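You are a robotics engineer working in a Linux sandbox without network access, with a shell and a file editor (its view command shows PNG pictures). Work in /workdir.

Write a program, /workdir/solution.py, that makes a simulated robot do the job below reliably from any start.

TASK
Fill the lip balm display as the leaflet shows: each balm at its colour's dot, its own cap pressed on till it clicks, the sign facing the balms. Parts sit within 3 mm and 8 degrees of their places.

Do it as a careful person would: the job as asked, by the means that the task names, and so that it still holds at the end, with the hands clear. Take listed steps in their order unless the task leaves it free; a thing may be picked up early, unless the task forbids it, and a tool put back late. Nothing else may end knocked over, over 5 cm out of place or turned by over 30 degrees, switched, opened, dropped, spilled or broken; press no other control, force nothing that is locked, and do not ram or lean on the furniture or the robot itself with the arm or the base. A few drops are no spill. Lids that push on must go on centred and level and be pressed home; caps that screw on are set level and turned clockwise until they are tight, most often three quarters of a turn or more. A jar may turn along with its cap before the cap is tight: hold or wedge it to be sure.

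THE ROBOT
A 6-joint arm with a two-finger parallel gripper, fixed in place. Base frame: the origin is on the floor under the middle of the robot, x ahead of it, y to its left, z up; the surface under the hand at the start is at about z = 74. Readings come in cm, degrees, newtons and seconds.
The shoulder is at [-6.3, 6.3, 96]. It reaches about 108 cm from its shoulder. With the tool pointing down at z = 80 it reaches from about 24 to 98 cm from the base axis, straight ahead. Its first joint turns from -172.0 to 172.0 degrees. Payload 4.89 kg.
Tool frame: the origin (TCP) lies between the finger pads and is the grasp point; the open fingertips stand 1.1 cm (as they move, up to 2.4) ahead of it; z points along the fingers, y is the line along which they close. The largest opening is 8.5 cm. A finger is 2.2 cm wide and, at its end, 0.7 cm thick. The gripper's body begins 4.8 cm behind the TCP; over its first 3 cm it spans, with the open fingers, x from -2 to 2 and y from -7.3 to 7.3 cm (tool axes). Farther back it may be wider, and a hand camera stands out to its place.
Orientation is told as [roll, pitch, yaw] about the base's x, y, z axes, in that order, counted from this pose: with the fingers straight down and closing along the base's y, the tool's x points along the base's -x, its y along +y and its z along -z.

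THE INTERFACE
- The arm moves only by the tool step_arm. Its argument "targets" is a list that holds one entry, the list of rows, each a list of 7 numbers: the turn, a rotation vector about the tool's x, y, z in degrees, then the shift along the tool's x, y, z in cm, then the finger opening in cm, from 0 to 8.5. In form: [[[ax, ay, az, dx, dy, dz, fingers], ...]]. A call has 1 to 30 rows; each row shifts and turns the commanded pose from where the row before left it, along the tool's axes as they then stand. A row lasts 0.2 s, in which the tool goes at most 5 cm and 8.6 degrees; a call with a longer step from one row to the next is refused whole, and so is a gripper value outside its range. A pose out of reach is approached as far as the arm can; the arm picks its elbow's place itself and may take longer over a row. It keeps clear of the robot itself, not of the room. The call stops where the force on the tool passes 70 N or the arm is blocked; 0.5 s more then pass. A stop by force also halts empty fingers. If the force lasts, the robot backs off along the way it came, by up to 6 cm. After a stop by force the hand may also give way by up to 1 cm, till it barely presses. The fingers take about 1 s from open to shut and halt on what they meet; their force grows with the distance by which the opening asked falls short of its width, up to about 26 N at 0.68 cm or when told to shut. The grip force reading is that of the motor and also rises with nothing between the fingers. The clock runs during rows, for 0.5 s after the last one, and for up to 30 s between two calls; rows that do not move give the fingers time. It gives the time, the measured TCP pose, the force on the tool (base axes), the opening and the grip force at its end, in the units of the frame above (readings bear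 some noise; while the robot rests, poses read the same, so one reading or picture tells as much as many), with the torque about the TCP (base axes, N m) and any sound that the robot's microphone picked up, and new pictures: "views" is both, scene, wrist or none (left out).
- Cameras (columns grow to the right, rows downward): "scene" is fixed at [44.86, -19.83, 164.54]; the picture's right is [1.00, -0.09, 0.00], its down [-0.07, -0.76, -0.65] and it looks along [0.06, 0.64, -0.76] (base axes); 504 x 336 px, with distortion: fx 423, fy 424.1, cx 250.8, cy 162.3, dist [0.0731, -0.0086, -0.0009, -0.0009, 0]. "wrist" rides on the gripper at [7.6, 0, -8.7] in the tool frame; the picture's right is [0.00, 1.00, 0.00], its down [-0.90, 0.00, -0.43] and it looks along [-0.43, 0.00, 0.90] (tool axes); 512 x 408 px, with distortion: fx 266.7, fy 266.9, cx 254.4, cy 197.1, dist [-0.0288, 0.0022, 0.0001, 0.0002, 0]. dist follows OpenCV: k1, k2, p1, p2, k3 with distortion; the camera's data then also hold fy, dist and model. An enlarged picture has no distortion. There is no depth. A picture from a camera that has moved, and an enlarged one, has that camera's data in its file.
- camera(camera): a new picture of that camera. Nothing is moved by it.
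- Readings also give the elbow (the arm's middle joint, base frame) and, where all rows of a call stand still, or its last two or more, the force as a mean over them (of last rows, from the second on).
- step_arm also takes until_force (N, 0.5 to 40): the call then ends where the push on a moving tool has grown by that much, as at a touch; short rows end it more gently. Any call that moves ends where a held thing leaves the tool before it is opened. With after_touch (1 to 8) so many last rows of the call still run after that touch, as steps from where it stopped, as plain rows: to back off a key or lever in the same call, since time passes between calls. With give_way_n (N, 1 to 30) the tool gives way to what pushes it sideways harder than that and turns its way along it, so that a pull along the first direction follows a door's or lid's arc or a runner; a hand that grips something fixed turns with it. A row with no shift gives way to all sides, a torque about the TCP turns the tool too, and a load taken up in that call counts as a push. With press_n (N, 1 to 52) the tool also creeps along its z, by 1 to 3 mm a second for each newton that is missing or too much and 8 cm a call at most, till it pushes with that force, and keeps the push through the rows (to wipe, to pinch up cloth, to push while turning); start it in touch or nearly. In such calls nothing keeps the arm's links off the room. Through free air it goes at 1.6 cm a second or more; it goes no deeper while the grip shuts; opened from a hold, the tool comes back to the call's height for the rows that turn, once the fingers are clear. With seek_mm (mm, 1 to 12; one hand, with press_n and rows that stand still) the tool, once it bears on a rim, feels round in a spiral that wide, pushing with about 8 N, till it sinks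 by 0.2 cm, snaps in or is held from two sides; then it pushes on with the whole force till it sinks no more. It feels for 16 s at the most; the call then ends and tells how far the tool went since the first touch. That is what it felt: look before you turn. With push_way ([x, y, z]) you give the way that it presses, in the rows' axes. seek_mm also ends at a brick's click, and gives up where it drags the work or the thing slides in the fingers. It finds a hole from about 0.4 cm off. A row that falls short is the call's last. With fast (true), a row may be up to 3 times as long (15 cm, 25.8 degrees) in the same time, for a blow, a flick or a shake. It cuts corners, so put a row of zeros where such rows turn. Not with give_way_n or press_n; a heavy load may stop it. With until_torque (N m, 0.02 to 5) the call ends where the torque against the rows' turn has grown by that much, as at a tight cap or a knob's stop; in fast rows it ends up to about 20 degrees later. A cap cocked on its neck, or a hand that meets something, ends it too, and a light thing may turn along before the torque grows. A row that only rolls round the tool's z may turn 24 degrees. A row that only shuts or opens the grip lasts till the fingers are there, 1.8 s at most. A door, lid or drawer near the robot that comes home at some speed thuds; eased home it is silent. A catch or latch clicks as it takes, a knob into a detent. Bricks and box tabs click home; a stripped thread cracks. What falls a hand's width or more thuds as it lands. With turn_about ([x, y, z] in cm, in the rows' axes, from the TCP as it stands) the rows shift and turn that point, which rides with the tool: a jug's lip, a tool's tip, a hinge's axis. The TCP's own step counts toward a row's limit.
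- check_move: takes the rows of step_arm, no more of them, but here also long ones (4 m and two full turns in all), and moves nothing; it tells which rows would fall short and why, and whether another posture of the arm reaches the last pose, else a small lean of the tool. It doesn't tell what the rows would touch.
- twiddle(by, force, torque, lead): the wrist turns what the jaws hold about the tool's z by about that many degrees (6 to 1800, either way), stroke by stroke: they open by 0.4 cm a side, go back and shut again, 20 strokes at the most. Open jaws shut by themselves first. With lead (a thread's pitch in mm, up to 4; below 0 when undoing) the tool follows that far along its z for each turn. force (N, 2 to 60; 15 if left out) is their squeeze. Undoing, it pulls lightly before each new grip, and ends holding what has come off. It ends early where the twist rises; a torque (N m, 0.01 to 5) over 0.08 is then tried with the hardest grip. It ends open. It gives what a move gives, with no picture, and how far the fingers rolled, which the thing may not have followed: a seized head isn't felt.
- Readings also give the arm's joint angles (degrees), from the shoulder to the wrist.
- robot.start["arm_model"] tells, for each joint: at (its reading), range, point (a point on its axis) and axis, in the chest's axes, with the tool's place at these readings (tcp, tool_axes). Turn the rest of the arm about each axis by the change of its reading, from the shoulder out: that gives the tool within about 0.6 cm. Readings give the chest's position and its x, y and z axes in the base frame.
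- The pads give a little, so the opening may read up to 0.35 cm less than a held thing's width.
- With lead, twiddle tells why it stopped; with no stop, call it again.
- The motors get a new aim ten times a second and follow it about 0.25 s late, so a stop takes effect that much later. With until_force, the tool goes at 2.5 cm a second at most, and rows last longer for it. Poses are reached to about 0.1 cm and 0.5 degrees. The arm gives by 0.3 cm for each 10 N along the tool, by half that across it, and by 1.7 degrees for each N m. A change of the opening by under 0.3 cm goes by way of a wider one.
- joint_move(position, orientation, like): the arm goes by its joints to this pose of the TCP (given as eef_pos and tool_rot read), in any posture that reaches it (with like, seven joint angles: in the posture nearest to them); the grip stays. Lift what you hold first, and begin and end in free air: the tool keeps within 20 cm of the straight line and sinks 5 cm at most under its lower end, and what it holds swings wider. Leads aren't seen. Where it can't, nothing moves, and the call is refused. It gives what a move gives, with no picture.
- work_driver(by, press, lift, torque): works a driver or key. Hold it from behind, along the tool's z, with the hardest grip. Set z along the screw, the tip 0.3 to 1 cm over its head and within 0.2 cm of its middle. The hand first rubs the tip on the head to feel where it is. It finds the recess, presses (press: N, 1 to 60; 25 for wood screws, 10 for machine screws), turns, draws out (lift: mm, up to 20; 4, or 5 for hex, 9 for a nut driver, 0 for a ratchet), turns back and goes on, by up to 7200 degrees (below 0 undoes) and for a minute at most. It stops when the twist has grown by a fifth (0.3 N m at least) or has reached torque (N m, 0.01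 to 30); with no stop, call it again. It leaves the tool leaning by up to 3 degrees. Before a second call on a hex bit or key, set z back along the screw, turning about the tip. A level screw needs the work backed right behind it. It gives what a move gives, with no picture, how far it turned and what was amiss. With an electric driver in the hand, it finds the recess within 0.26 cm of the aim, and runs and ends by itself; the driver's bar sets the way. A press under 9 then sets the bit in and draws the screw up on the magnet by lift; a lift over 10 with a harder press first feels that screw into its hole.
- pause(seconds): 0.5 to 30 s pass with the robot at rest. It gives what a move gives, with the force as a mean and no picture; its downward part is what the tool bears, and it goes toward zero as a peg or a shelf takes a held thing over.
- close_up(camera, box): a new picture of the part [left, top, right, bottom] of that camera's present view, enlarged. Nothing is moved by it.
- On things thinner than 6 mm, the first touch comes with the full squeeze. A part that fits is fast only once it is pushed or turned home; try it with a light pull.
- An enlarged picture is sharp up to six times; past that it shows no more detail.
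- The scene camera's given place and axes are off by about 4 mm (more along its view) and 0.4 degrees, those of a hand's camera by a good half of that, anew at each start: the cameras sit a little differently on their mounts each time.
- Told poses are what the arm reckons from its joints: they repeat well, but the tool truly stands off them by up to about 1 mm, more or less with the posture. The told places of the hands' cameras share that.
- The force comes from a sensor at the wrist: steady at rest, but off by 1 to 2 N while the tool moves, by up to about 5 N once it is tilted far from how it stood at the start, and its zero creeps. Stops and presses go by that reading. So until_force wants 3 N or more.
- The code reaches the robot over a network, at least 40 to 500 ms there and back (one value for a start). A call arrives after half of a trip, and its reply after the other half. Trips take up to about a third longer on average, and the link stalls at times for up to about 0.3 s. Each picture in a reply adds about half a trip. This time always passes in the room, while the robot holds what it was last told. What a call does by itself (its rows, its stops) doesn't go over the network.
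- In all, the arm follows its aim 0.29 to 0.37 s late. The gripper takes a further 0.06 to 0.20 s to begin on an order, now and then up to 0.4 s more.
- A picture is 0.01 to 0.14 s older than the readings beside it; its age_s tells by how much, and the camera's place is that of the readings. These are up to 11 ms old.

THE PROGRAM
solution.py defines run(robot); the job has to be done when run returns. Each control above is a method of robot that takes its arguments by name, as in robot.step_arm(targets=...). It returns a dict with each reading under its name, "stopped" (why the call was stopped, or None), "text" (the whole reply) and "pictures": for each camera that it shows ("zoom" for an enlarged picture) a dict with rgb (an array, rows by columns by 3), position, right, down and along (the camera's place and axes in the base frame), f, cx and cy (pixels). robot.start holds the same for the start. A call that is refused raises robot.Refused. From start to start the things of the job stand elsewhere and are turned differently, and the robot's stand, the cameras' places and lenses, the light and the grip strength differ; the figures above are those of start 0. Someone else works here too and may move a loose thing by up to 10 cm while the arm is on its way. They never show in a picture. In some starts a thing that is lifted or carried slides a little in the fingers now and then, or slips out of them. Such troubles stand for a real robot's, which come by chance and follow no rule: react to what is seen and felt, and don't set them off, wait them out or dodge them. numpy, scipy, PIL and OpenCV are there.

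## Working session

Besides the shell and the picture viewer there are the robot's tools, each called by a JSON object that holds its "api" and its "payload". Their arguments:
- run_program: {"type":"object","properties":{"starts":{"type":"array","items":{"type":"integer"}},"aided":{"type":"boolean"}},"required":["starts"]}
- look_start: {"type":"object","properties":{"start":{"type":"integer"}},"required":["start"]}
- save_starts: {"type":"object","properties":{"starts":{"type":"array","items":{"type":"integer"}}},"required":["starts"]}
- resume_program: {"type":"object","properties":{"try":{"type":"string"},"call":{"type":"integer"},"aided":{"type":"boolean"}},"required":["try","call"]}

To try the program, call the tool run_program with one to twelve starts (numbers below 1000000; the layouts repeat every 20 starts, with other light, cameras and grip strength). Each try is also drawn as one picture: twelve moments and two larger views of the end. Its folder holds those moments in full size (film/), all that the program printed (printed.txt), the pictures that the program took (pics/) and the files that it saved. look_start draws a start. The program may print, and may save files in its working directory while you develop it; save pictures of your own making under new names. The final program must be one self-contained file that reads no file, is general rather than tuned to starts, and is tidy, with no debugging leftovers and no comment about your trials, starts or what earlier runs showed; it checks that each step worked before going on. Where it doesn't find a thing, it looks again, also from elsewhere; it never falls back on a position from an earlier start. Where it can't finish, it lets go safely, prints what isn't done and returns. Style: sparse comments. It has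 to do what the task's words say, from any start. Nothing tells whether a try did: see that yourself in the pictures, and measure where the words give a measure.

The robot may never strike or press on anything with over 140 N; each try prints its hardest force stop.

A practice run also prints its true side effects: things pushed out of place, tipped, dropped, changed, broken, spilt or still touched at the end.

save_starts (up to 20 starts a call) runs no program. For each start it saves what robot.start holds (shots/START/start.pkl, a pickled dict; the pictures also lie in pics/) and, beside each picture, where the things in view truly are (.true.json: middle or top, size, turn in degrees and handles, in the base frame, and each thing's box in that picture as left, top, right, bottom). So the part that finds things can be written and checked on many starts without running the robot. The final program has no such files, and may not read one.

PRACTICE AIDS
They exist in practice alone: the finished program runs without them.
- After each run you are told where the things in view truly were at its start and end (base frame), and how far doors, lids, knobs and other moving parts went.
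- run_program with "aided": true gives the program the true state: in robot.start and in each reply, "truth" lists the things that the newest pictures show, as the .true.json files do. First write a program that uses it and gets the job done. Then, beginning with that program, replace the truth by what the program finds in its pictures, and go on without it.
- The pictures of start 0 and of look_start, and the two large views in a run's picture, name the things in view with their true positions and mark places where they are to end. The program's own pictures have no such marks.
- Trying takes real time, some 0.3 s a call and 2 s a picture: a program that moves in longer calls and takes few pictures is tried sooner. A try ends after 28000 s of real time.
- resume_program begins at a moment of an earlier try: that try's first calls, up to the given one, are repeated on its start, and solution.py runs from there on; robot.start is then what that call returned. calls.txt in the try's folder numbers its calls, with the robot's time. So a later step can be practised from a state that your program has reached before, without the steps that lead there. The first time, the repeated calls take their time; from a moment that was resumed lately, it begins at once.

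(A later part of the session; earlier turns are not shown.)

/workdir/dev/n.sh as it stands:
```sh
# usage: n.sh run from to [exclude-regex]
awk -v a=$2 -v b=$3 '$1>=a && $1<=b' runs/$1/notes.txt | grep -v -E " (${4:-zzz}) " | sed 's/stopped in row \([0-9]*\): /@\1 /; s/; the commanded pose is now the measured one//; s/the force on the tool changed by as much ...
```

View /workdir/pics/a.png

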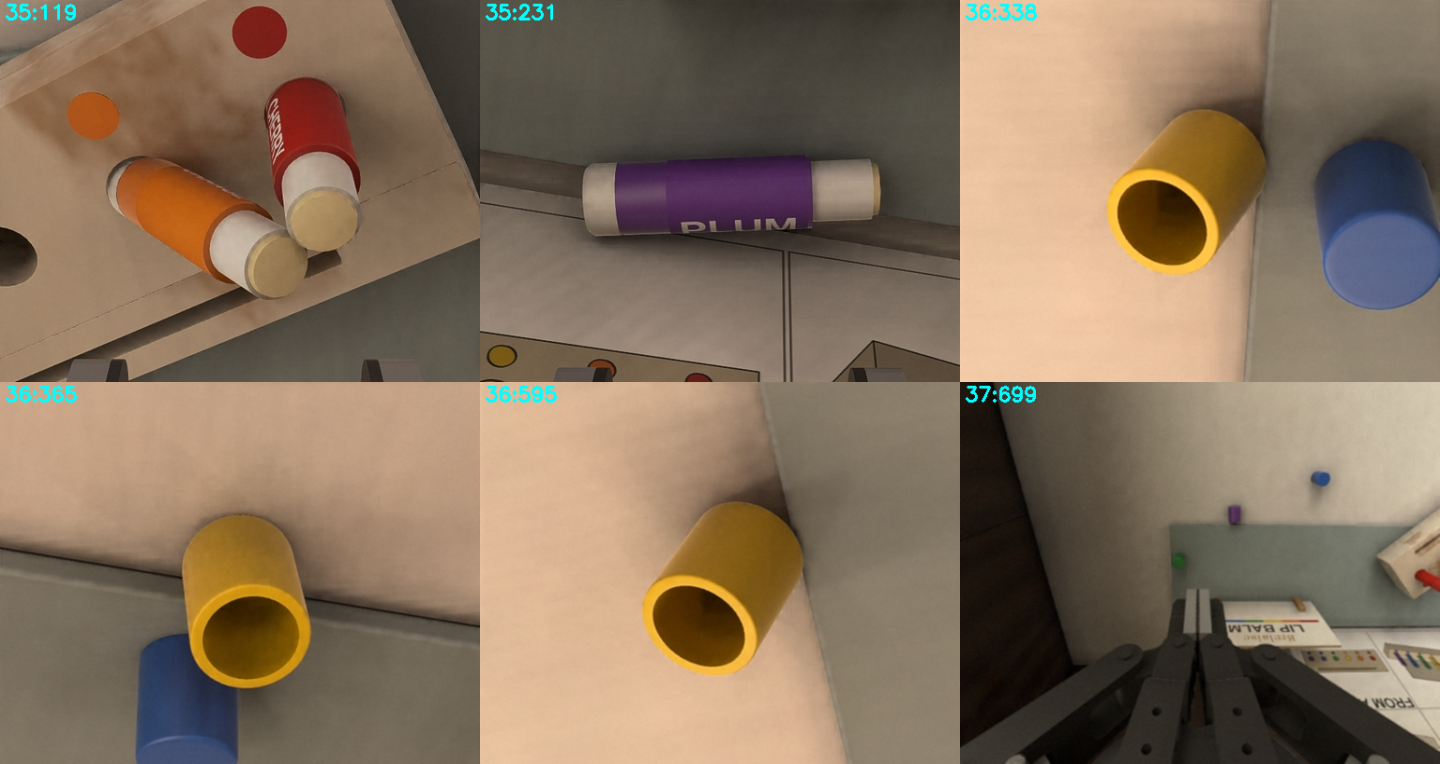

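```bash
cd /workdir && grep -E "INJECT|sought|seated|PRINT|fitted|feel True" runs/012_start30/notes.txt | sed 's/; the commanded pose is now the measured one//; s/stopped in row 3: //; s/chest axes.*\]\]/-/' | cut -c1-150 | awk '{ if ($3=="fitted" && $6+0>0.5 && $7+0<0.2) next; print }' | head -90
```

```text
38 t91 INJECT [0.03 0.28 0.00]
41 t100 feel True [0.12 0.00 -0.71] [0.00 -1.00 1.40]
42 t104 sought -0.13 it sank and bears again, or is held from two sides [-0.13 -0.08 0.00]
43 t106 feel True [-0.00 -0.00 -0.57] [0.00 -0.10 1.20]
43 t106 seated -0.13 [0.00 -0.10 1.20] ()
63 t143 INJECT [0.27 0.17 0.00]
66 t151 feel True [0.07 0.02 -0.85] [-1.30 -1.30 0.70]
67 t155 sought -0.10 it sank and bears again, or is held from two sides [-0.18 -0.14 0.00]
68 t157 feel True [-0.00 -0.00 -0.60] [-0.40 -0.10 0.90]
68 t157 seated -0.10 [-0.40 -0.10 0.90] ()
88 t196 INJECT [0.08 -0.37 0.00]
92 t209 feel True [0.09 -0.05 -0.83] [-2.00 1.50 2.00]
92 t209 seated 0.13 [-2.00 1.50 2.00] ()
111 t241 INJECT [-0.10 0.20 0.00]
115 t254 feel True [-0.19 0.23 -0.81] [-0.10 -0.80 1.80]
115 t254 seated 0.11 [-0.10 -0.80 1.80] ()
135 t293 INJECT [-0.26 0.19 0.00]
138 t302 feel True [-0.03 0.09 -0.71] [1.90 -2.40 -1.00]
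139 t321 sought -0.01 - [-0.22 -0.46 0.00]
140 t323 feel True [-0.00 -0.00 -0.70] [2.00 2.30 1.50]
140 t323 seated -0.00 [2.00 2.30 1.50] ()
144 t329 fitted (balm blue) 0.67 0.32 [-0.01 -0.02 -0.02] 5.17
144 t329 PRINT setback: the blue balm is not in its place
157 t349 INJECT [-0.00 0.33 0.00]
161 t362 feel True [0.08 0.20 -0.68] [-1.00 -0.30 0.90]
161 t362 seated -0.02 [-1.00 -0.30 0.90] ()
181 t401 INJECT [0.23 -0.16 0.00]
184 t409 feel True [0.02 -0.05 -0.98] [-1.70 0.70 1.30]
185 t413 sought 0.15 it sank and bears again, or is held from two sides [-0.13 0.08 0.00]
186 t415 feel True [0.01 -0.00 -0.85] [-0.80 -0.60 0.70]
186 t415 seated 0.15 [-0.80 -0.60 0.70] ()
208 t455 INJECT [-0.35 0.05 0.00]
211 t464 feel True [-0.06 -0.03 -0.83] [-0.50 -0.60 1.70]
212 t482 sought 1.37 - [0.08 -0.07 0.00]
212 t482 seated 1.37 [-0.06 -0.86 8.11] ()
213 t484 PRINT setback: the red cap does not go home
218 t487 INJECT [-0.27 -0.22 0.00]
221 t496 feel True [0.07 0.01 -0.53] [-1.00 -0.90 2.00]
222 t514 sought 1.07 - [0.08 -0.02 0.00]
223 t520 feel True [0.13 -0.02 -0.93] [-2.00 -1.20 3.80]
224 t524 seated -0.49 [-3.50 -1.20 22.80] ()
225 t526 PRINT setback: the red cap does not go home
231 t542 feel True [0.04 0.00 -0.64] [-0.50 -0.40 0.10]
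252 t580 INJECT [-0.38 -0.02 0.00]
255 t589 feel True [-0.08 -0.08 -0.87] [-0.30 -0.90 2.20]
256 t607 sought 1.41 - [0.02 -0.05 -0.00]
256 t607 seated 1.41 [-0.16 -0.71 7.87] ()
257 t609 PRINT setback: the orange cap does not go home
262 t612 INJECT [0.18 0.27 0.00]
266 t627 feel True [0.10 0.10 -0.87] [-1.20 -2.20 2.10]
266 t627 seated -0.43 [-1.20 -2.20 2.10] (snap)
287 t662 INJECT [0.33 0.22 0.00]
290 t670 feel True [0.01 -0.04 -0.73] [-1.00 -0.90 1.50]
291 t688 sought 1.28 - [-0.12 0.13 0.00]
291 t688 seated 1.28 [-0.78 -0.78 7.59] ()
292 t691 PRINT setback: the yellow cap does not go home
297 t694 INJECT [-0.21 0.09 0.00]
301 t708 feel True [-0.06 0.10 -0.90] [-0.40 -1.70 1.40]
301 t708 seated -0.40 [-0.40 -1.70 1.40] (snap)
315 t736 feel True [-0.12 -0.19 -0.19] [-0.40 -1.40 0.60]
325 t750 INJECT [0.32 -0.22 0.00]
328 t759 feel True [0.02 -0.11 -0.86] [-1.10 -0.80 1.80]
329 t777 sought 1.38 - [-0.02 -0.06 0.00]
329 t777 seated 1.38 [-0.79 -0.39 7.72] ()
330 t779 PRINT setback: the green cap does not go home
335 t782 INJECT [0.03 0.26 0.00]
339 t797 feel True [-0.01 0.09 -0.95] [-1.20 -1.60 1.40]
339 t797 seated -0.35 [-1.20 -1.60 1.40] (snap)
351 t821 feel True [0.13 -0.05 0.10] [0.10 -0.50 0.50]
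360 t832 INJECT [0.11 0.25 0.00]
363 t841 feel True [0.02 0.01 -0.77] [-0.20 -0.60 2.10]
364 t856 sought -0.09 it sank and bears again, or is held from two sides [0.04 -0.30 0.00]
365 t859 feel True [-0.03 -0.01 -1.21] [-1.00 -1.50 1.30]
365 t859 seated -0.09 [-1.00 -1.50 1.30] (snap)
385 t892 INJECT [-0.26 0.04 0.00]
389 t907 feel True [-0.16 -0.03 -1.13] [0.40 -0.60 1.40]
389 t907 seated -0.16 [0.40 -0.60 1.40] (snap)
409 t938 fitted (balm red) 0.36 0.04 [0.00 0.00 -0.01] 0.63
409 t938 PRINT setback: the red balm is not in its place
410 t942 PRINT WALL 1432 s, calls 411 (1345 s), pictures 99 (163 s)
```

```bash
cd /workdir && ls dev && wc -l dev/p*.py && cat dev/build.sh && cat dev/p1_geometry.py dev/p2_vision.py
```

```text
build.sh
cal.pkl
col0.py
collect.py
g0.py
inject.py
lib0.py
load.py
mat0.py
n.sh
p1_geometry.py
p2_vision.py
p3_arm.py
p4_world.py
p5_find.py
p6_plan.py
p7_eyes.py
p8_job.py
rec.py
show.py
slides.py
stops.py
t1.py
t10.py
t11.py
t12.py
t2.py
t3.py
t4.py
t5.py
t6.py
t7.py
t8.py
t9.py
t_kin.py
t_mat.py
t_mat2.py
tile.py
  249 dev/p1_geometry.py
  250 dev/p2_vision.py
  124 dev/p3_arm.py
  186 dev/p4_world.py
  209 dev/p5_find.py
  162 dev/p6_plan.py
  266 dev/p7_eyes.py
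  259 dev/p8_job.py
 1705 total
cd /workdir && cat dev/p[1-9]_*.py dev/rec.py > solution.py && python3 -m pyflakes solution.py 2>/dev/null; python3 -c "import ast;ast.parse(open('/workdir/solution.py').read())"
"""Fills the lip balm display: balms into the block, caps onto the balms, then the sign."""
from collections import Counter, namedtuple
from functools import lru_cache
from itertools import combinations, islice, product

import cv2
import numpy as np
from scipy.optimize import least_squares
from scipy.spatial.transform import Rotation

# Lengths are in cm, angles in degrees, forces in N.
COLOURS = ('red', 'orange', 'yellow', 'green', 'blue', 'purple')
# Middle hue, half width in hue, least saturation.
PAINTS = {'red': (2, 12, .52), 'orange': (25, 10, .64), 'yellow': (46, 10, .58),
          'green': (122, 34, .32), 'blue': (220, 20, .34), 'purple': (288, 34, .27)}
# Round parts as (from, to, radius, is it coloured), from the foot up.
PROFILES = {'balm': ((.04, .7, .79, False), (.7, 4.94, .8, True), (4.94, 6.33, .655, False)),
            'cap': ((.03, 1.97, .85, True),)}
LENGTH = {'balm': 6.4, 'cap': 2.}
RADIUS = {'balm': .8, 'cap': .85}
NECK_FOOT = 4.92
PAINTED = {'balm': (.7, 4.94), 'cap': (.03, 1.97)}
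# The block's frame lies in the middle of its top, with x from the red dot to the purple one.
HOLE_X = dict(zip(COLOURS, (-10., -6., -2., 2., 6., 10.)))
HOLE_Y, HOLE_RADIUS, DOT_Y, DOT_RADIUS = -.8, .865, -2.9, .55
SLOT_Y, SLOT_HALF, SOCKET_DEPTH, BLOCK_HEIGHT = 2.9, (9.06, .255), 1.8, 3.
MAT_HALF, MAT_HEIGHT = (40., 9.), .6
DESK_X, DESK_Y = (-60., 60.), (-35.5, 19.)
SIGN_HALF = np.array([9., .2, 5.])
STRIPE = {colour: [(2.7 * i - 6.75, -.2, z) for z in (4.85, 5.05, 5.25)] for i, colour in enumerate(COLOURS)}
SIGN = ('sign', None)
TABLE_GUESS = 74.

X, Y, Z = np.eye(3)
TOOL_DOWN = np.diag([-1., 1., -1.])
Solid = namedtuple('Solid', 'pose half is_round paint')


class Trouble(Exception):
    """A step did not work; it may be tried again."""


# ---------------------------------------------------------------- geometry

def norm(v):
    return np.linalg.norm(v, axis=-1)


def unit(v):
    v = np.asarray(v, float)
    return v / np.maximum(norm(v), 1e-12)[..., None]


def wrap(degrees):
    return (degrees + 180) % 360 - 180


def heading(v):
    return np.degrees(np.arctan2(v[1], v[0]))


def angle(a, b):
    return np.degrees(np.arccos(np.clip(unit(a) @ unit(b), -1, 1)))


def turn(axis, degrees):
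    return cv2.Rodrigues(unit(axis) * np.radians(degrees))[0]


def swing(a, b):
    """The least turn that takes direction a to direction b."""
    return turn(np.cross(a, b), angle(a, b))


def pose(origin=(0, 0, 0), axes=None):
    T = np.eye(4)
    T[:3, 3] = origin
    if axes is not None:
        T[:3, :3] = axes
    return T


def inverse(T):
    return pose(-T[:3, :3].T @ T[:3, 3], T[:3, :3].T)


def apply(T, points):
    return np.asarray(points, float) @ T[:3, :3].T + T[:3, 3]


def shifted(T, by):
    return pose(T[:3, 3] + by, T[:3, :3])


def twist(values):
    return pose(values[:3], cv2.Rodrigues(np.asarray(values[3:], float))[0])


def along(origin, axis):
    """A frame with this z and a level y."""
    z = unit(axis)
    y = unit(np.cross(Z, z)) if abs(z[2]) < .99999 else Y
    return pose(origin, np.column_stack([np.cross(y, z), y, z]))


def tool_axes(yaw, tilt=0., roll=0.):
    """Fingers down, swung by tilt toward the heading yaw; the camera is on the side away from that heading."""
    return turn(Z, yaw) @ turn(Y, -tilt) @ turn(X, roll) @ TOOL_DOWN


def tool_angles(T):
    roll, pitch, yaw = Rotation.from_matrix(T[:3, :3] @ TOOL_DOWN).as_euler('xyz', degrees=True)
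    return np.array([yaw, -pitch, roll])


def box(xs, ys, zs, paint=None):
    ends = np.array([xs, ys, zs], float)
    return Solid(pose(ends.mean(1)), abs(ends[:, 1] - ends[:, 0]) / 2, False, paint)


def cylinder(x, y, low, high, radius, paint=None):
    return Solid(pose((x, y, (low + high) / 2)), np.array([radius, radius, (high - low) / 2]), True, paint)


def placed(T, solids):
    return [s._replace(pose=T @ s.pose) for s in solids]


def distance(solid, points):
    q = abs((points - solid.pose[:3, 3]) @ solid.pose[:3, :3])
    if solid.is_round:
        q = np.stack([np.hypot(q[..., 0], q[..., 1]), q[..., 2]], -1) - solid.half[1:]
    else:
        q = q - solid.half
    return norm(np.maximum(q, 0)) + np.minimum(q.max(-1), 0)


def ray_depth(solid, origin, rays):
    o = (origin - solid.pose[:3, 3]) @ solid.pose[:3, :3]
    d = rays @ solid.pose[:3, :3] + 1e-12
    a, b = (-solid.half - o) / d, (solid.half - o) / d
    near, far = np.minimum(a, b).max(-1), np.maximum(a, b).min(-1)
    if solid.is_round:
        dd, od = (d[..., :2] ** 2).sum(-1), d[..., :2] @ o[:2]
        square = od ** 2 - dd * (o[:2] @ o[:2] - solid.half[0] ** 2)
        root = np.sqrt(np.maximum(square, 0))
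        near = np.maximum(near, (-od - root) / dd)
        far = np.where(square > 0, np.minimum(far, (-od + root) / dd), -np.inf)
    return np.where((near <= far) & (near > 0), near, np.inf)


def first_hit(solids, origin, rays):
    """For each ray, the index of the first solid met (-1 for none) and its distance."""
    if not solids:
        return np.full(rays.shape[:-1], -1), np.full(rays.shape[:-1], np.inf)
    depths = np.array([ray_depth(s, origin, rays) for s in solids])
    nearest = depths.min(0)
    return np.where(np.isfinite(nearest), depths.argmin(0), -1), nearest


# ---------------------------------------------------------------- shapes

def part_solids(kind, colour):
    if kind == 'sign':
        return [Solid(pose((0, 0, SIGN_HALF[2])), SIGN_HALF, False, 'print')]
    return [cylinder(0, 0, low, high, r, colour if painted else None) for low, high, r, painted in PROFILES[kind]]


def block_marks():
    skin = (-.002, .002)
    dots = [cylinder(x, DOT_Y, *skin, DOT_RADIUS, colour) for colour, x in HOLE_X.items()]
    holes = [cylinder(x, HOLE_Y, *skin, HOLE_RADIUS, 'dark') for x in HOLE_X.values()]
    dx, dy = SLOT_HALF
    return dots + holes + [box((-dx, dx), (SLOT_Y - dy, SLOT_Y + dy), skin, 'dark')]


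SIGN_FACE = box((-9, 9), (-.2, -.198), (0, 10), 'print')
SIGN_TOP = box((-9, 9), (-.2, .2), (9.998, 10.002), 'rim')
BLOCK_BODY = box((-12.5, 12.5), (-4, 4), (-BLOCK_HEIGHT, 0))
# The fixed things, in the mat's frame: x along the desk, y toward the wall, z from the desk's top.
DESK = box((-150, 150), (DESK_Y[0], 60), (-6, 0))
MAT = box((-MAT_HALF[0], MAT_HALF[0]), (-MAT_HALF[1], MAT_HALF[1]), (-1, MAT_HEIGHT))
RACKS = [box((-37.5, -15), (y - 1.5, y + 1.5), (0, 2.)) for y in (-3, 2.5)]
HOLDERS = [box((x - .6, x + .6), (2.9, 5.1), (0, 3.7)) for x in (20., 33.)]
SIGN_HOME = pose((26.5, 4., MAT_HEIGHT))
LEAFLET = placed(pose((0, 9.6, 0), turn(X, -14)), [box((-27, 24), (0, 6), (0, 31.5), 'print')])
WALLS = [box((-150, 150), (DESK_Y[1], 60), (-80, 150)), box((59, 150), (-80, 60), (-80, 150)),
         box((54, 150), (-80, 60), (16, 26)), box((0, 150), (-2, 60), (53, 80))]


def tip_ahead(width):
    return -3.3 + np.sqrt(5.7 ** 2 - max(width / 2 - .55, 0) ** 2)


def hand_solids(width):
    half, tip = width / 2, tip_ahead(width)
    solids = [box((-1.9, 1.9), (-4.2, 4.2), (-10, -4.8))]
    for side in (-1, 1):
        for x, ys, zs in ((1.1, (half, half + .72), (tip - 3.75, tip)),
                          (.8, (half + .7, half + 1.35), (tip - 4.2, tip - .55)),
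                          (1.6, (half, half + 3.1), (tip - 6, tip - 3.75)),
                          (1.9, (.4, min(half + 4.3, 7.3)), (-5.6, tip - 5.2)),
                          (1.9, (.4, max(half + 3.1, 6.6)), (-9.6, -5.5))):
            solids.append(box((-x, x), side * np.array(ys), zs))
    return solids


def ball_grid(xs, ys, zs, radius):
    return np.array([(x, y, z, radius) for x, y, z in product(xs, ys, zs)])


@lru_cache(None)
def hand_balls(width):
    """Balls (x, y, z, radius) that fill the hand; those away from the fingers include a margin."""
    half, tip = width / 2, tip_ahead(width)
    finger = [ball_grid((-1.1, -.55, 0, .55, 1.1), (half, half + .72), (tip,), 0),
              ball_grid((-.75, -.25, .25, .75), (half + .36,), tip - np.arange(.36, 3.8, .5), .37),
              ball_grid((-.42, .42), (half + 1,), tip - np.arange(.95, 4.2, .6), .42),
              ball_grid((-.7, .7), half + np.array([1, 1.7, 2.4]), (tip - 4.8,), 1.1)]
    knuckle, elbow = np.array([half + 2.3, tip - 4.9]), np.array([5.4 + .07 * width, -6.9 - .2 * width])
    for y, z in np.linspace(knuckle, elbow, 5)[1:]:
        finger.append(ball_grid((-.6, .6), (y, .6 * y, .25 * y), (z,), 1.6))
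    finger = np.vstack(finger)
    return np.vstack([finger, finger * (1, -1, 1, 1),
                      ball_grid((0,), (0,), np.arange(-12.5, -24, -2.5), 4.6),
                      ball_grid((-1.9, 1.9), (-1.9, 1.9), (-10.5,), 1.8),
                      ball_grid((-4.2,), (-.8, .8), (-9.2, -11.3), 1.9),
                      [(8.1, 0, -10.1, 2.8), (5.3, 0, -11.6, 1.6)]])


def part_balls(kind):
    if kind == 'sign':
        return ball_grid(np.linspace(-8.8, 8.8, 19), (0,), np.linspace(.2, 9.8, 9), .25)
    r = RADIUS[kind]
    return ball_grid((0,), (0,), np.linspace(r, LENGTH[kind] - r, 7), r)


def moved_balls(T, balls):
    return np.column_stack([apply(T, balls[:, :3]), balls[:, 3]])


def clearance(balls, solids):
    middle = balls[:, :3].mean(0)
    spread = (norm(balls[:, :3] - middle) + balls[:, 3]).max()
    gap = 9.
    for s in solids:
        if norm(s.pose[:3, 3] - middle) - norm(s.half) - spread < gap:
            gap = min(gap, (distance(s, balls[:, :3]) - balls[:, 3]).min())
    return gap


# ---------------------------------------------------------------- pictures

Blob = namedtuple('Blob', 'colour middle outline area cut')
Fit = namedtuple('Fit', 'pose share count swell')
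BEARINGS = np.array([(np.cos(a), np.sin(a)) for a in np.arange(24) * np.pi / 12])


class View:
    """A picture, its camera, and the solids that stood in the way."""

    def __init__(self, picture, mount_error=None, blockers=()):
        self.rgb = picture.get('rgb')
        self.told = pose(picture['position'], np.column_stack([picture[k] for k in ('right', 'down', 'along')]))
        self.pose = self.told if mount_error is None else self.told @ mount_error
        self.focal = np.array([picture['f'], picture.get('fy', picture['f'])])
        self.centre = np.array([picture['cx'], picture['cy']])
        self.dist = np.array(picture.get('dist', np.zeros(5)), float)
        self.size = np.array(self.rgb.shape[1::-1])
        self.blockers = list(blockers)
        self.maps = {}

    @property
    def eye(self):
        return self.pose[:3, 3]

    def distortion(self, xy):
        k1, k2, p1, p2, _ = self.dist
        x, y = xy[..., 0], xy[..., 1]
        rr = np.minimum(x * x + y * y, 3)
        radial = k1 * rr + k2 * rr * rr
        return np.stack([x * radial + 2 * p1 * x * y + p2 * (rr + 2 * x * x),
                         y * radial + p1 * (rr + 2 * y * y) + 2 * p2 * x * y], -1)

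    def project(self, points):
        q = (np.asarray(points, float) - self.eye) @ self.pose[:3, :3]
        xy = q[..., :2] / np.maximum(q[..., 2:], 1e-3)
        return self.centre + self.focal * (xy + self.distortion(xy) if self.dist.any() else xy)

    def rays(self, pixels):
        xy = seen = (np.asarray(pixels, float) - self.centre) / self.focal
        for _ in range(4 if self.dist.any() else 0):
            xy = seen - self.distortion(xy)
        return unit(np.concatenate([xy, np.ones_like(xy[..., :1])], -1) @ self.pose[:3, :3].T)

    def at_height(self, pixel, z):
        ray = self.rays(pixel)
        return self.eye + ray * (z - self.eye[2]) / min(ray[2], -1e-3)

    def scale(self, point):
        """Pixels for each cm at this point."""
        return self.focal[0] / max((point - self.eye) @ self.pose[:3, 2], 1.)

    def inside(self, pixels, border=0.):
        return ((pixels >= border) & (pixels <= self.size - 1 - border)).all(-1)

    def shows(self, points, solids=(), border=4.):
        offsets = np.asarray(points, float) - self.eye
        _, depth = first_hit(self.blockers + list(solids), self.eye, unit(offsets))
        return self.inside(self.project(points), border) & (depth > norm(offsets) - .05)

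    def map(self, name):
        """The smoothed picture ('rgb'), its darkness, its greenness, or how well it matches a paint."""
        if name not in self.maps:
            if name == 'rgb':
                made = cv2.GaussianBlur(self.rgb.astype(np.float32) / 255, (0, 0), .7)
            elif name == 'hsv':
                made = cv2.cvtColor(self.map('rgb'), cv2.COLOR_RGB2HSV)
            elif name == 'dark':
                made = -np.log(self.map('rgb').mean(-1) + .02)
            elif name == 'greenness':
                made = np.log((self.map('rgb')[..., 1] + .05) / (self.map('rgb')[..., 0] + .05))
            else:
                hue, width, least = PAINTS[name]
                h, s, v = cv2.split(self.map('hsv'))
                made = (np.clip((width - abs(wrap(h - hue))) / 6 + .5, 0, 1) * np.clip((s - least) / .2 + .5, 0, 1)
                        * np.clip((s * v - .03) / .04, 0, 1))
            self.maps[name] = made.astype(np.float32)
        return self.maps[name]

    def sample(self, name, pixels):
        pixels = np.asarray(pixels, np.float32)
        grid = pixels.reshape(len(pixels), -1, 2)
        values = cv2.remap(self.map(name), grid, None, cv2.INTER_LINEAR, borderMode=cv2.BORDER_REPLICATE)
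        return values.reshape(pixels.shape[:-1] + values.shape[2:])

    def blobs(self, colour, scale):
        """Patches of a paint; pieces that lettering splits are joined."""
        mask = (self.map(colour) > .5).astype(np.uint8)
        speck, join = 1 + 2 * int(.04 * scale), 3 + 2 * int(.12 * scale)
        mask = cv2.morphologyEx(mask, cv2.MORPH_OPEN, np.ones((speck, speck), np.uint8))
        mask = cv2.morphologyEx(mask, cv2.MORPH_CLOSE, cv2.getStructuringElement(cv2.MORPH_ELLIPSE, (join, join)))
        found = []
        for outline in cv2.findContours(mask, cv2.RETR_EXTERNAL, cv2.CHAIN_APPROX_NONE)[0]:
            hull = cv2.convexHull(outline)
            moments = cv2.moments(hull)
            if moments['m00'] < max(5, .1 * scale ** 2):
                continue
            hull = hull[:, 0].astype(float)
            middle = np.array([moments['m10'], moments['m01']]) / moments['m00']
            around = middle + (hull - middle) + 3 * unit(hull - middle)
            hidden = first_hit(self.blockers, self.eye, self.rays(around))[0] >= 0
            cut = hidden.any() or not self.inside(around).all()
            found.append(Blob(colour, middle, (hull @ BEARINGS.T).max(0) + .5, moments['m00'], cut))
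        return found


# ---------------------------------------------------------------- fitting shapes to edges

def edge_points(solid, eye):
    """Points on the rims and flanks of a solid, and the edges' directions there."""
    a, b, c = solid.half
    points, ways = [], []
    if solid.is_round:
        t = np.arange(32) * np.pi / 16
        for z in (-c, c) if c > .01 else (c,):
            points.append(np.column_stack([a * np.cos(t), a * np.sin(t), np.full(32, z)]))
            ways.append(np.column_stack([-np.sin(t), np.cos(t), np.zeros(32)]))
        e = apply(inverse(solid.pose), eye)
        if c > .01 and norm(e[:2]) > a:
            n = int(12 * c) + 2
            for side in (-1, 1):
                t = np.arctan2(e[1], e[0]) + side * np.arccos(a / norm(e[:2]))
                points.append(np.column_stack([np.full(n, a * np.cos(t)), np.full(n, a * np.sin(t)),
                                               np.linspace(.08 - c, c - .08, n)]))
                ways.append(np.tile(Z, (n, 1)))
    else:
        for k in range(3):
            n = int(np.clip(5 * solid.half[k], 4, 30)) if solid.half[k] > .01 else 0
            for i, j in product((-1, 1), (-1, 1) if c > .01 or k == 1 else (1,)):
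                line = np.column_stack([np.linspace(-1, 1, n + 2)[1:-1], np.full(n, i), np.full(n, j)])
                points.append(np.roll(line, k, 1) * solid.half)
                ways.append(np.tile(np.eye(3)[k], (n, 1)))
    return apply(solid.pose, np.vstack(points)), np.vstack(ways) @ solid.pose[:3, :3].T


def visible_edges(view, solids, others):
    """Yields, for each paint, the points where it ends in the picture, with their outward normals."""
    others = view.blockers + list(others)
    paints = np.array([s.paint or '' for s in solids] + [''])
    for paint in sorted(set(paints) - {''}):
        made = [edge_points(s, view.eye) for s in solids if s.paint == paint or not s.paint]
        points, ways = np.vstack([m[0] for m in made]), np.vstack([m[1] for m in made])
        pixels = view.project(points)
        keep = view.inside(pixels, 6)
        points, pixels, ways = points[keep], pixels[keep], ways[keep]
        if not len(points):
            continue
        normals = unit(view.project(points + .01 * ways) - pixels)[:, ::-1] * (1, -1)
        scale = view.scale(points.mean(0))
        steps = np.array([-.1, -.006, .006, .1])[:, None, None] * scale * normals
        rays = view.rays(pixels + steps)
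        met = paints[first_hit(solids, view.eye, rays)[0]] == paint
        clear = (first_hit(others, view.eye, rays[[0, 3]])[1] > norm(points - view.eye) + .1).all(0)
        keep = clear & (met[1] != met[2]) & (met[0] == met[1]) & (met[2] == met[3])
        if keep.any():
            yield paint, points[keep], (normals * np.where(met[1], 1, -1)[:, None])[keep]


def edge_offsets(view, paint, points, normals, reach):
    """How far along each normal (pixels) the picture's edge lies, and whether there is one."""
    scale = view.scale(points.mean(0))
    span, gap = int(max(3, reach * scale)), int(np.clip(.05 * scale, 2, 4))
    steps = np.arange(-span - gap, span + gap + 1.)
    lines = view.project(points)[:, None] + steps[:, None] * normals[:, None]
    slope = norm(np.gradient(view.sample('rgb', lines), axis=1))[:, gap:-gap]
    if paint in ('print', 'rim'):
        drop = np.clip(slope / .03, 0, 1)
    else:
        match = view.sample(paint, lines)
        drop = np.clip(match[:, :-2 * gap] - match[:, 2 * gap:], 0, 1)
    steps = steps[gap:-gap]
    strength = np.sqrt(slope) * np.minimum(drop, .6) * np.exp(-.7 * (steps / span) ** 2)
    peaks = (slope[:, 1:-1] >= slope[:, :-2]) & (slope[:, 1:-1] >= slope[:, 2:])
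    best = 1 + (strength[:, 1:-1] * peaks).argmax(1)
    rows = np.arange(len(points))
    before, top, after = (slope[rows, best + k] for k in (-1, 0, 1))
    fine = np.clip(.5 * (before - after) / np.minimum(before - 2 * top + after, -1e-9), -.5, .5)
    return steps[best] + fine, peaks[rows, best - 1] & (drop[rows, best] > .2) & (top > .008)


def fit_edges(views, solids, start, spread, others=(), reaches=(.4, .25, .15, .1, .1), prior=None):
    """Moves the solids from start until their edges meet the pictures' edges.

    spread is how far the pose may be from the prior: three shifts and three turns in its own frame.
    A seventh unknown takes up how much blur swells the shapes.
    """
    prior = start if prior is None else prior
    stiffness = np.diag(1 / np.r_[spread[:3], np.radians(spread[3:]), .015] ** 2)
    T, misses, total, step = start, np.zeros(0), 0, np.zeros(7)
    for reach in reaches:
        rows, misses, total = [], [], 0
        for view in views:
            for paint, points, normals in visible_edges(view, placed(T, solids), others):
                offsets, good = edge_offsets(view, paint, points, normals, reach)
                total += len(points)
                points, normals, offsets = points[good], normals[good], offsets[good]
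                if not len(points):
                    continue
                own, pixels = apply(inverse(T), points), view.project(points)
                scale = view.scale(points.mean(0))
                slopes = [((view.project(apply(T @ twist(1e-4 * k), own)) - pixels) * normals).sum(1)
                          for k in np.eye(6)]
                noise = max(.02, .6 / scale)
                rows.append(np.column_stack([np.transpose(slopes) / (1e-4 * scale), np.ones(len(own))]) / noise)
                misses.append(offsets / (scale * noise))
        if not rows:
            return Fit(T, 0., total, 0.)
        rows, misses = np.vstack(rows), np.concatenate(misses)
        drift = inverse(prior) @ T
        drift = np.r_[drift[:3, 3], cv2.Rodrigues(drift[:3, :3])[0].ravel(), 0]
        step = np.zeros(7)
        for width in np.geomspace(max(1.2, 20 * reach), max(1.2, 6 * reach), 6):
            weights = .25 / (1 + ((misses - rows @ step) / width) ** 2) ** 2
            step = np.linalg.solve(rows.T * weights @ rows + stiffness, rows.T * weights @ misses - stiffness @ drift)
        T, misses = T @ twist(step[:6]), misses - rows @ step
    return Fit(T, (abs(misses) < 1.6).sum() / total, total, step[6])


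def fit_mat(views, centre, yaw, search, yaw_search):
    """The place and yaw of the rectangle that is greener and darker than its surround, and how clearly so."""
    cell, half = .25, 55 + search
    axis = np.arange(-half, half, cell)
    ground = np.stack(np.broadcast_arrays(centre[0] + axis[:, None], centre[1] + axis, centre[2]), -1)
    a, b = MAT_HALF
    edge = np.array([(x, s * b, 0, s) for x in np.linspace(3 - a, a - 3, 26) for s in (-1, 1)]
                    + [(s * a, y, s, 0) for y in np.linspace(2 - b, b - 2, 9) for s in (-1, 1)])
    plans = []
    for view in views:
        looks = np.stack([view.sample(name, view.project(ground)) for name in ('greenness', 'dark')], -1)
        plans.append(np.where(view.shows(ground)[..., None], looks, np.nan))
    best, step, yaw_step, score = np.array([0., 0., yaw]), min(2., search / 3), min(4., yaw_search / 3), 0.
    while step > .05:
        shifts = np.arange(-search, search + 1e-6, step)
        shifts = best[:2] + np.stack(np.meshgrid(shifts, shifts), -1).reshape(-1, 1, 2)
        tries = []
        for a in best[2] + np.arange(-yaw_search, yaw_search + 1e-6, yaw_step):
            spin, gap, scores = turn(Z, a)[:2, :2].T, max(.5, 1.3 * step), 0
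            inner, outer = (np.clip(np.rint((shifts + (edge[:, :2] + s * gap * edge[:, 2:]) @ spin + half) / cell),
                                    0, len(axis) - 1).astype(int) for s in (-1, 1))
            for plan in plans:
                greener, darker = (plan[inner[..., 0], inner[..., 1]] - plan[outer[..., 0], outer[..., 1]]).T
                clear = np.clip(np.minimum(greener / .08, darker / .2), -.3, 1) * (greener < .25) * (darker < 1.1)
                scores = scores + np.nansum(clear, 0) / len(edge)
            tries.append((scores.max(), *shifts[scores.argmax(), 0], a))
        score, *best = max(tries)
        best = np.array(best)
        search, yaw_search, step, yaw_step = 1.5 * step, 1.5 * yaw_step, step / 2, yaw_step / 2
    return centre[:2] + best[:2], best[2], score
```

```bash
cd /workdir && cat dev/p3_arm.py dev/p4_world.py
```

```text
# ---------------------------------------------------------------- the arm

class Kinematics:
    """The elbow-up, wrist-down posture of the arm, with sizes from the robot's own model."""

    def __init__(self, start):
        model = start['arm_model']
        points = np.array(model['point']) + start['chest position']
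        side = unit(model['axis'][1])
        flat = lambda v: v - side * (v @ side)
        self.base, self.side_step = points[0], (points[6] - points[0]) @ side
        self.upper, self.fore = norm(flat(points[3] - points[1])), norm(flat(points[4] - points[3]))
        axis = unit(model['axis'][5])
        self.wrist_step = abs((points[6] - points[5]) @ axis)
        wrist = points[5] + axis * ((points[6] - points[5]) @ axis)
        self.hand = norm(np.array(model['tcp']) + start['chest position'] - wrist)

    def solve(self, T):
        """The last joint's angle and balls that fill the arm, or None out of reach."""
        wrist = T[:3, 3] - self.hand * T[:3, 2]
        offset = wrist - self.base
        if norm(offset[:2]) < 27:
            return None
        swing = np.arctan2(offset[1], offset[0]) - np.arcsin(self.side_step / norm(offset[:2]))
        out, side = np.array([np.cos(swing), np.sin(swing), 0]), np.array([-np.sin(swing), np.cos(swing), 0])
        link = unit(np.cross(T[:3, 2], side))
        bend = wrist - self.wrist_step * link
        end = bend - (self.side_step - .7) * side
        reach = np.array([(end - self.base) @ out, end[2] - self.base[2]])
        span = norm(reach)
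        if not 22 < span < self.upper + self.fore - 1. or abs(T[:3, 2] @ side) > .9:
            return None
        lift = np.arctan2(reach[1], reach[0]) + np.arccos(
            (self.upper ** 2 + span ** 2 - self.fore ** 2) / (2 * self.upper * span))
        elbow = self.base + self.upper * (np.cos(lift) * out + np.sin(lift) * Z)
        roll = np.degrees(np.arctan2(link @ T[:3, 1], -link @ T[:3, 0]))
        fold = wrap(np.degrees(np.arctan2(-(end - elbow)[2], (end - elbow) @ out) + np.arctan2(link[2], link @ out)))
        if abs(roll) > 168 or fold > 125:
            return None
        middles = np.vstack([wrist, bend, (bend + end) / 2, np.linspace(end, elbow, 6)])
        return roll, np.column_stack([middles, np.full(len(middles), 7.)]), np.degrees(swing)


class Arm:
    """Moves the hand along straight lines and keeps track of the commanded pose."""

    def __init__(self, robot):
        self.robot, self.reading = robot, robot.start
        self.kinematics = Kinematics(robot.start)
        self.aim, self.opening = self.pose, 8.5
        self.sounds = []

    @property
    def pose(self):
        roll, pitch, yaw = self.reading['tool_rot']
        return pose(self.reading['eef_pos'], tool_axes(yaw, -pitch, roll))

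    @property
    def width(self):
        return self.reading['width']

    @property
    def force(self):
        return np.array(self.reading.get('mean force', self.reading['force']))

    def angles(self, T):
        """Yaw, tilt and roll, with the yaw on the turn that the last joint can reach."""
        angles, solved = tool_angles(T), self.kinematics.solve(T)
        near = heading(T[:3, 3]) - 12 if solved is None else solved[2] - solved[0]
        angles[0] = near + wrap(angles[0] - near)
        return angles

    def between(self, start, goal, shares):
        first, last = self.angles(start), self.angles(goal)
        if np.allclose(start[:3, :3], goal[:3, :3], atol=1e-6):
            last = first
        return [pose(start[:3, 3] + s * (goal[:3, 3] - start[:3, 3]), tool_axes(*(first + s * (last - first))))
                for s in shares]

    def steps_needed(self, start, goal, stride, swing):
        same = np.allclose(start[:3, :3], goal[:3, :3], atol=1e-6)
        turned = 0 if same else norm(self.angles(goal) - self.angles(start))
        return max(1, int(np.ceil(max(norm(goal[:3, 3] - start[:3, 3]) / stride, turned / swing))))

    def send(self, rows, **options):
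        self.reading = self.robot.step_arm(targets=[[[float(v) for v in row] for row in rows]], **options)
        if self.reading.get('heard'):
            self.sounds.append(str(self.reading['heard']))
        if self.reading['stopped'] or norm((self.pose - self.aim)[:3, 3]) > .8:
            self.aim = self.pose
        return self.reading['stopped']

    def line(self, goal, stride=4., **options):
        """Goes straight to goal, gently at both ends; returns why it stopped short, or None."""
        count = self.steps_needed(self.aim, goal, stride, 1.8 * stride if stride > 1 else 3.)
        paces = np.ones(count) if count < 3 or stride < 1 else np.r_[.3, .7, np.ones(count - 1), .7, .3]
        poses = [self.aim] + self.between(self.aim, goal, np.cumsum(paces) / paces.sum())
        for first in range(0, len(paces), 29):
            chain = poses[first:first + 30]
            steps = [inverse(a) @ b for a, b in zip(chain, chain[1:])]
            rows = [[*Rotation.from_matrix(s[:3, :3]).as_rotvec(degrees=True).round(5), *s[:3, 3], self.opening]
                    for s in steps]
            self.aim = chain[-1]
            stopped = self.send(rows + [[0, 0, 0, 0, 0, 0, self.opening]], **options)
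            if stopped:
                return stopped
        return None

    def seek(self, way, force):
        """Feels round for an opening while pressing along way."""
        self.send([[0, 0, 0, 0, 0, 0, self.opening]] * 3, press_n=force, seek_mm=4,
                  push_way=[float(v) for v in way @ self.aim[:3, :3]])
        self.aim = pose(self.pose[:3, 3], self.aim[:3, :3])

    def grip(self, opening):
        if opening != self.opening:
            self.opening = opening
            self.send([[0, 0, 0, 0, 0, 0, opening]])

    def rest(self):
        self.send([[0, 0, 0, 0, 0, 0, self.opening]] * 3)
        return self.force


# ---------------------------------------------------------------- the desk and moving about it

PULLS = (0, 6, 13, 22, 32)


class Desk:
    """What is known of the desk: the mat's and the block's poses, and where each part is."""

    def __init__(self):
        self.mat = self.block = None
        self.loose = {}
        self.fitted = {}

    @property
    def height(self):
        return self.mat[2, 3]

    def on_mat(self, x, y, z=0.):
        return apply(self.mat, (x, y, z))

    def parts(self):
        return list(self.loose) + list(self.fitted)

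    def part_pose(self, part):
        return self.block @ self.fitted[part] if part in self.fitted else self.loose[part]

    def has_home(self, part):
        return self.block is not None and (part[0] != 'cap' or ('balm', part[1]) in self.fitted)

    def home(self, part):
        """Where the part belongs, in the block's frame."""
        kind, colour = part
        if kind == 'cap':
            return self.fitted['balm', colour] @ pose(NECK_FOOT * Z)
        return pose((0, SLOT_Y, -SOCKET_DEPTH) if kind == 'sign' else (HOLE_X[colour], HOLE_Y, -SOCKET_DEPTH))

    def supports(self):
        block = [] if self.block is None else placed(self.block, [BLOCK_BODY])
        return placed(self.mat, [DESK, MAT] + RACKS) + block

    def part_solids(self, skip=()):
        return [s for p in self.parts() if p not in skip for s in placed(self.part_pose(p), part_solids(*p))]

    def solids(self, skip=()):
        return self.supports() + placed(self.mat, HOLDERS + LEAFLET + WALLS) + self.part_solids(skip)


class Hand:
    """Plans and makes moves that keep the hand, its load and the arm clear of the desk's things."""

    def __init__(self, robot, desk):
        self.robot, self.desk, self.arm = robot, desk, Arm(robot)
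        self.mount_error = np.eye(4)
        wrist = robot.start['pictures']['wrist']
        self.lens = View(wrist)
        self.mount = inverse(self.arm.pose) @ self.lens.told
        self.load = None

    @property
    def holding(self):
        return self.load[0] if self.load else None

    def span(self):
        return round(max(self.arm.width, self.arm.opening), 1)

    def gap(self, T, solids, width=None, load=None):
        solved = self.arm.kinematics.solve(T)
        if solved is None:
            return -9.
        gap = min(clearance(moved_balls(T, hand_balls(width or self.span())), solids), clearance(solved[1], solids))
        if load and gap > 0:
            gap = min(gap, clearance(moved_balls(T @ load[1], part_balls(load[0][0])), solids))
        return gap

    def is_free(self, corners, solids, need):
        if any(self.gap(T, solids, load=self.load) < need for T in corners):
            return False
        for start, goal in zip(corners, corners[1:]):
            count = self.arm.steps_needed(start, goal, 1.5, 6.)
            shares = sorted(np.arange(1, count) / count, key=lambda s: round(s * count) % 4)
            if any(self.gap(T, solids, load=self.load) < need for T in self.arm.between(start, goal, shares)):
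                return False
        return True

    def lowest(self, T):
        balls = moved_balls(T, hand_balls(self.span()))
        if self.load:
            balls = np.vstack([balls, moved_balls(T @ self.load[1], part_balls(self.load[0][0]))])
        return (balls[:, 2] - balls[:, 3]).min()

    def over(self, T, height):
        """T raised till all that the hand carries is this high over the desk."""
        return shifted(T, max(0, self.desk.height + height - self.lowest(T)) * Z)

    def route(self, goal):
        """Corners of a free way to goal: straight if that is short, else up, across and down."""
        ends, solids = (self.arm.aim, goal), self.desk.solids()
        gaps = [self.gap(T, solids, load=self.load) for T in ends]
        needs, way = [min(1.5, gap - .1) for gap in gaps], norm((goal - ends[0])[:2, 3])
        if gaps[1] < 0:
            return None
        if way < 6 and self.arm.steps_needed(*ends, 99, 45) < 2 and self.is_free(ends, solids, min(needs)):
            return [goal]

        @lru_cache(None)
        def climb(end, height, pull):
            """Corners from one end up to this height, drawn out from under the shelves by pull."""
            T = ends[end]
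            for share, first in product((0, 1), (0, min(height, 8.5))) if pull else [(0, 0)]:
                front = self.desk.on_mat(share * apply(inverse(self.desk.mat), T[:3, 3])[0], -20) - T[:3, 3]
                top = shifted(self.over(T, height), unit(front * (1, 1, 0)) * min(pull, norm(front[:2])))
                corners = [T, self.over(T, first), top]
                if self.is_free(corners, solids, needs[end]):
                    return corners
            return None

        # Loads travel low, so that they do not fall far.
        heights = (4, 6.5, 9, 12, 16, 22) if self.load and way < 25 else (9, 12, 16, 22)
        for height, *pulls in sorted(product(heights, PULLS, PULLS), key=lambda c: c[0] + sum(c)):
            up = climb(0, height, pulls[0])
            down = up and climb(1, height, pulls[1])
            if down and self.is_free([up[-1], down[-1]], solids, 1.5):
                return up[1:] + down[::-1]
        return None

    def travel(self, goal, route=None):
        route = route or self.route(goal)
        if route is None:
            raise Trouble('no free way for the hand')
        for corner in route:
            step = (corner - self.arm.aim)[:3, 3]
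            sinking = self.load and step[2] < 0 and np.allclose(corner[:3, :3], self.arm.aim[:3, :3])
            if np.allclose(corner, self.arm.aim, atol=1e-4):
                continue
            if sinking and np.allclose(corner, goal) and norm(step) < 9:
                self.move(corner, .5, until_force=6)
            else:
                self.move(corner, 4.4)

    def move(self, goal, stride=2., **options):
        stopped = self.arm.line(goal, stride, **options)
        if stopped:
            raise Trouble(stopped.split(';')[0])

    def rise(self, height):
        self.move(shifted(self.arm.aim, height * Z), 1.5)

    def travel_to_first(self, goals):
        for goal in goals:
            route = self.route(goal)
            if route:
                self.travel(goal, route)
                return goal
        return None

    def view_poses(self, target, spot, choices, skip=()):
        """Those (yaw, tilt) choices that put target at spot in the tool's frame, with a free sight of it."""
        solids, screens = self.desk.solids(), self.desk.solids(skip)
        for yaw, tilt in choices:
            axes = tool_axes(yaw, tilt)
            T = pose(target - axes @ spot, axes)
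            sight = target - (T @ self.mount)[:3, 3]
            depth = first_hit(screens, target - sight, unit(sight)[None])[1][0]
            if depth > norm(sight) - .7 and self.gap(T, solids, load=self.load) > 1:
                yield T

    def snap(self, points=None, margin=1., with_load=True):
        """A wrist picture, enlarged about these points if any are given."""
        if points is None:
            reply, name = self.robot.camera(camera='wrist'), 'wrist'
        else:
            self.lens.pose = self.arm.pose @ self.mount @ self.mount_error
            points = np.reshape(points, (-1, 3))
            pixels, size = self.lens.project(points), self.lens.size
            low, high = pixels.min(0), pixels.max(0)
            share = ((high - low + 2 * margin * self.lens.scale(points.mean(0))) / size).max()
            extent = np.clip(share, 1 / 6, 1) * size
            corner = np.clip((low + high - extent) / 2, 0, size - extent)
            frame = [int(v) for v in np.r_[corner, corner + extent]]
            reply, name = self.robot.close_up(camera='wrist', box=frame), 'zoom'
        blockers = hand_solids(self.arm.width)
        if self.load and with_load:
            blockers += placed(self.load[1], part_solids(*self.holding))
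        return View(reply['pictures'][name], self.mount_error, placed(self.arm.pose, blockers))
```

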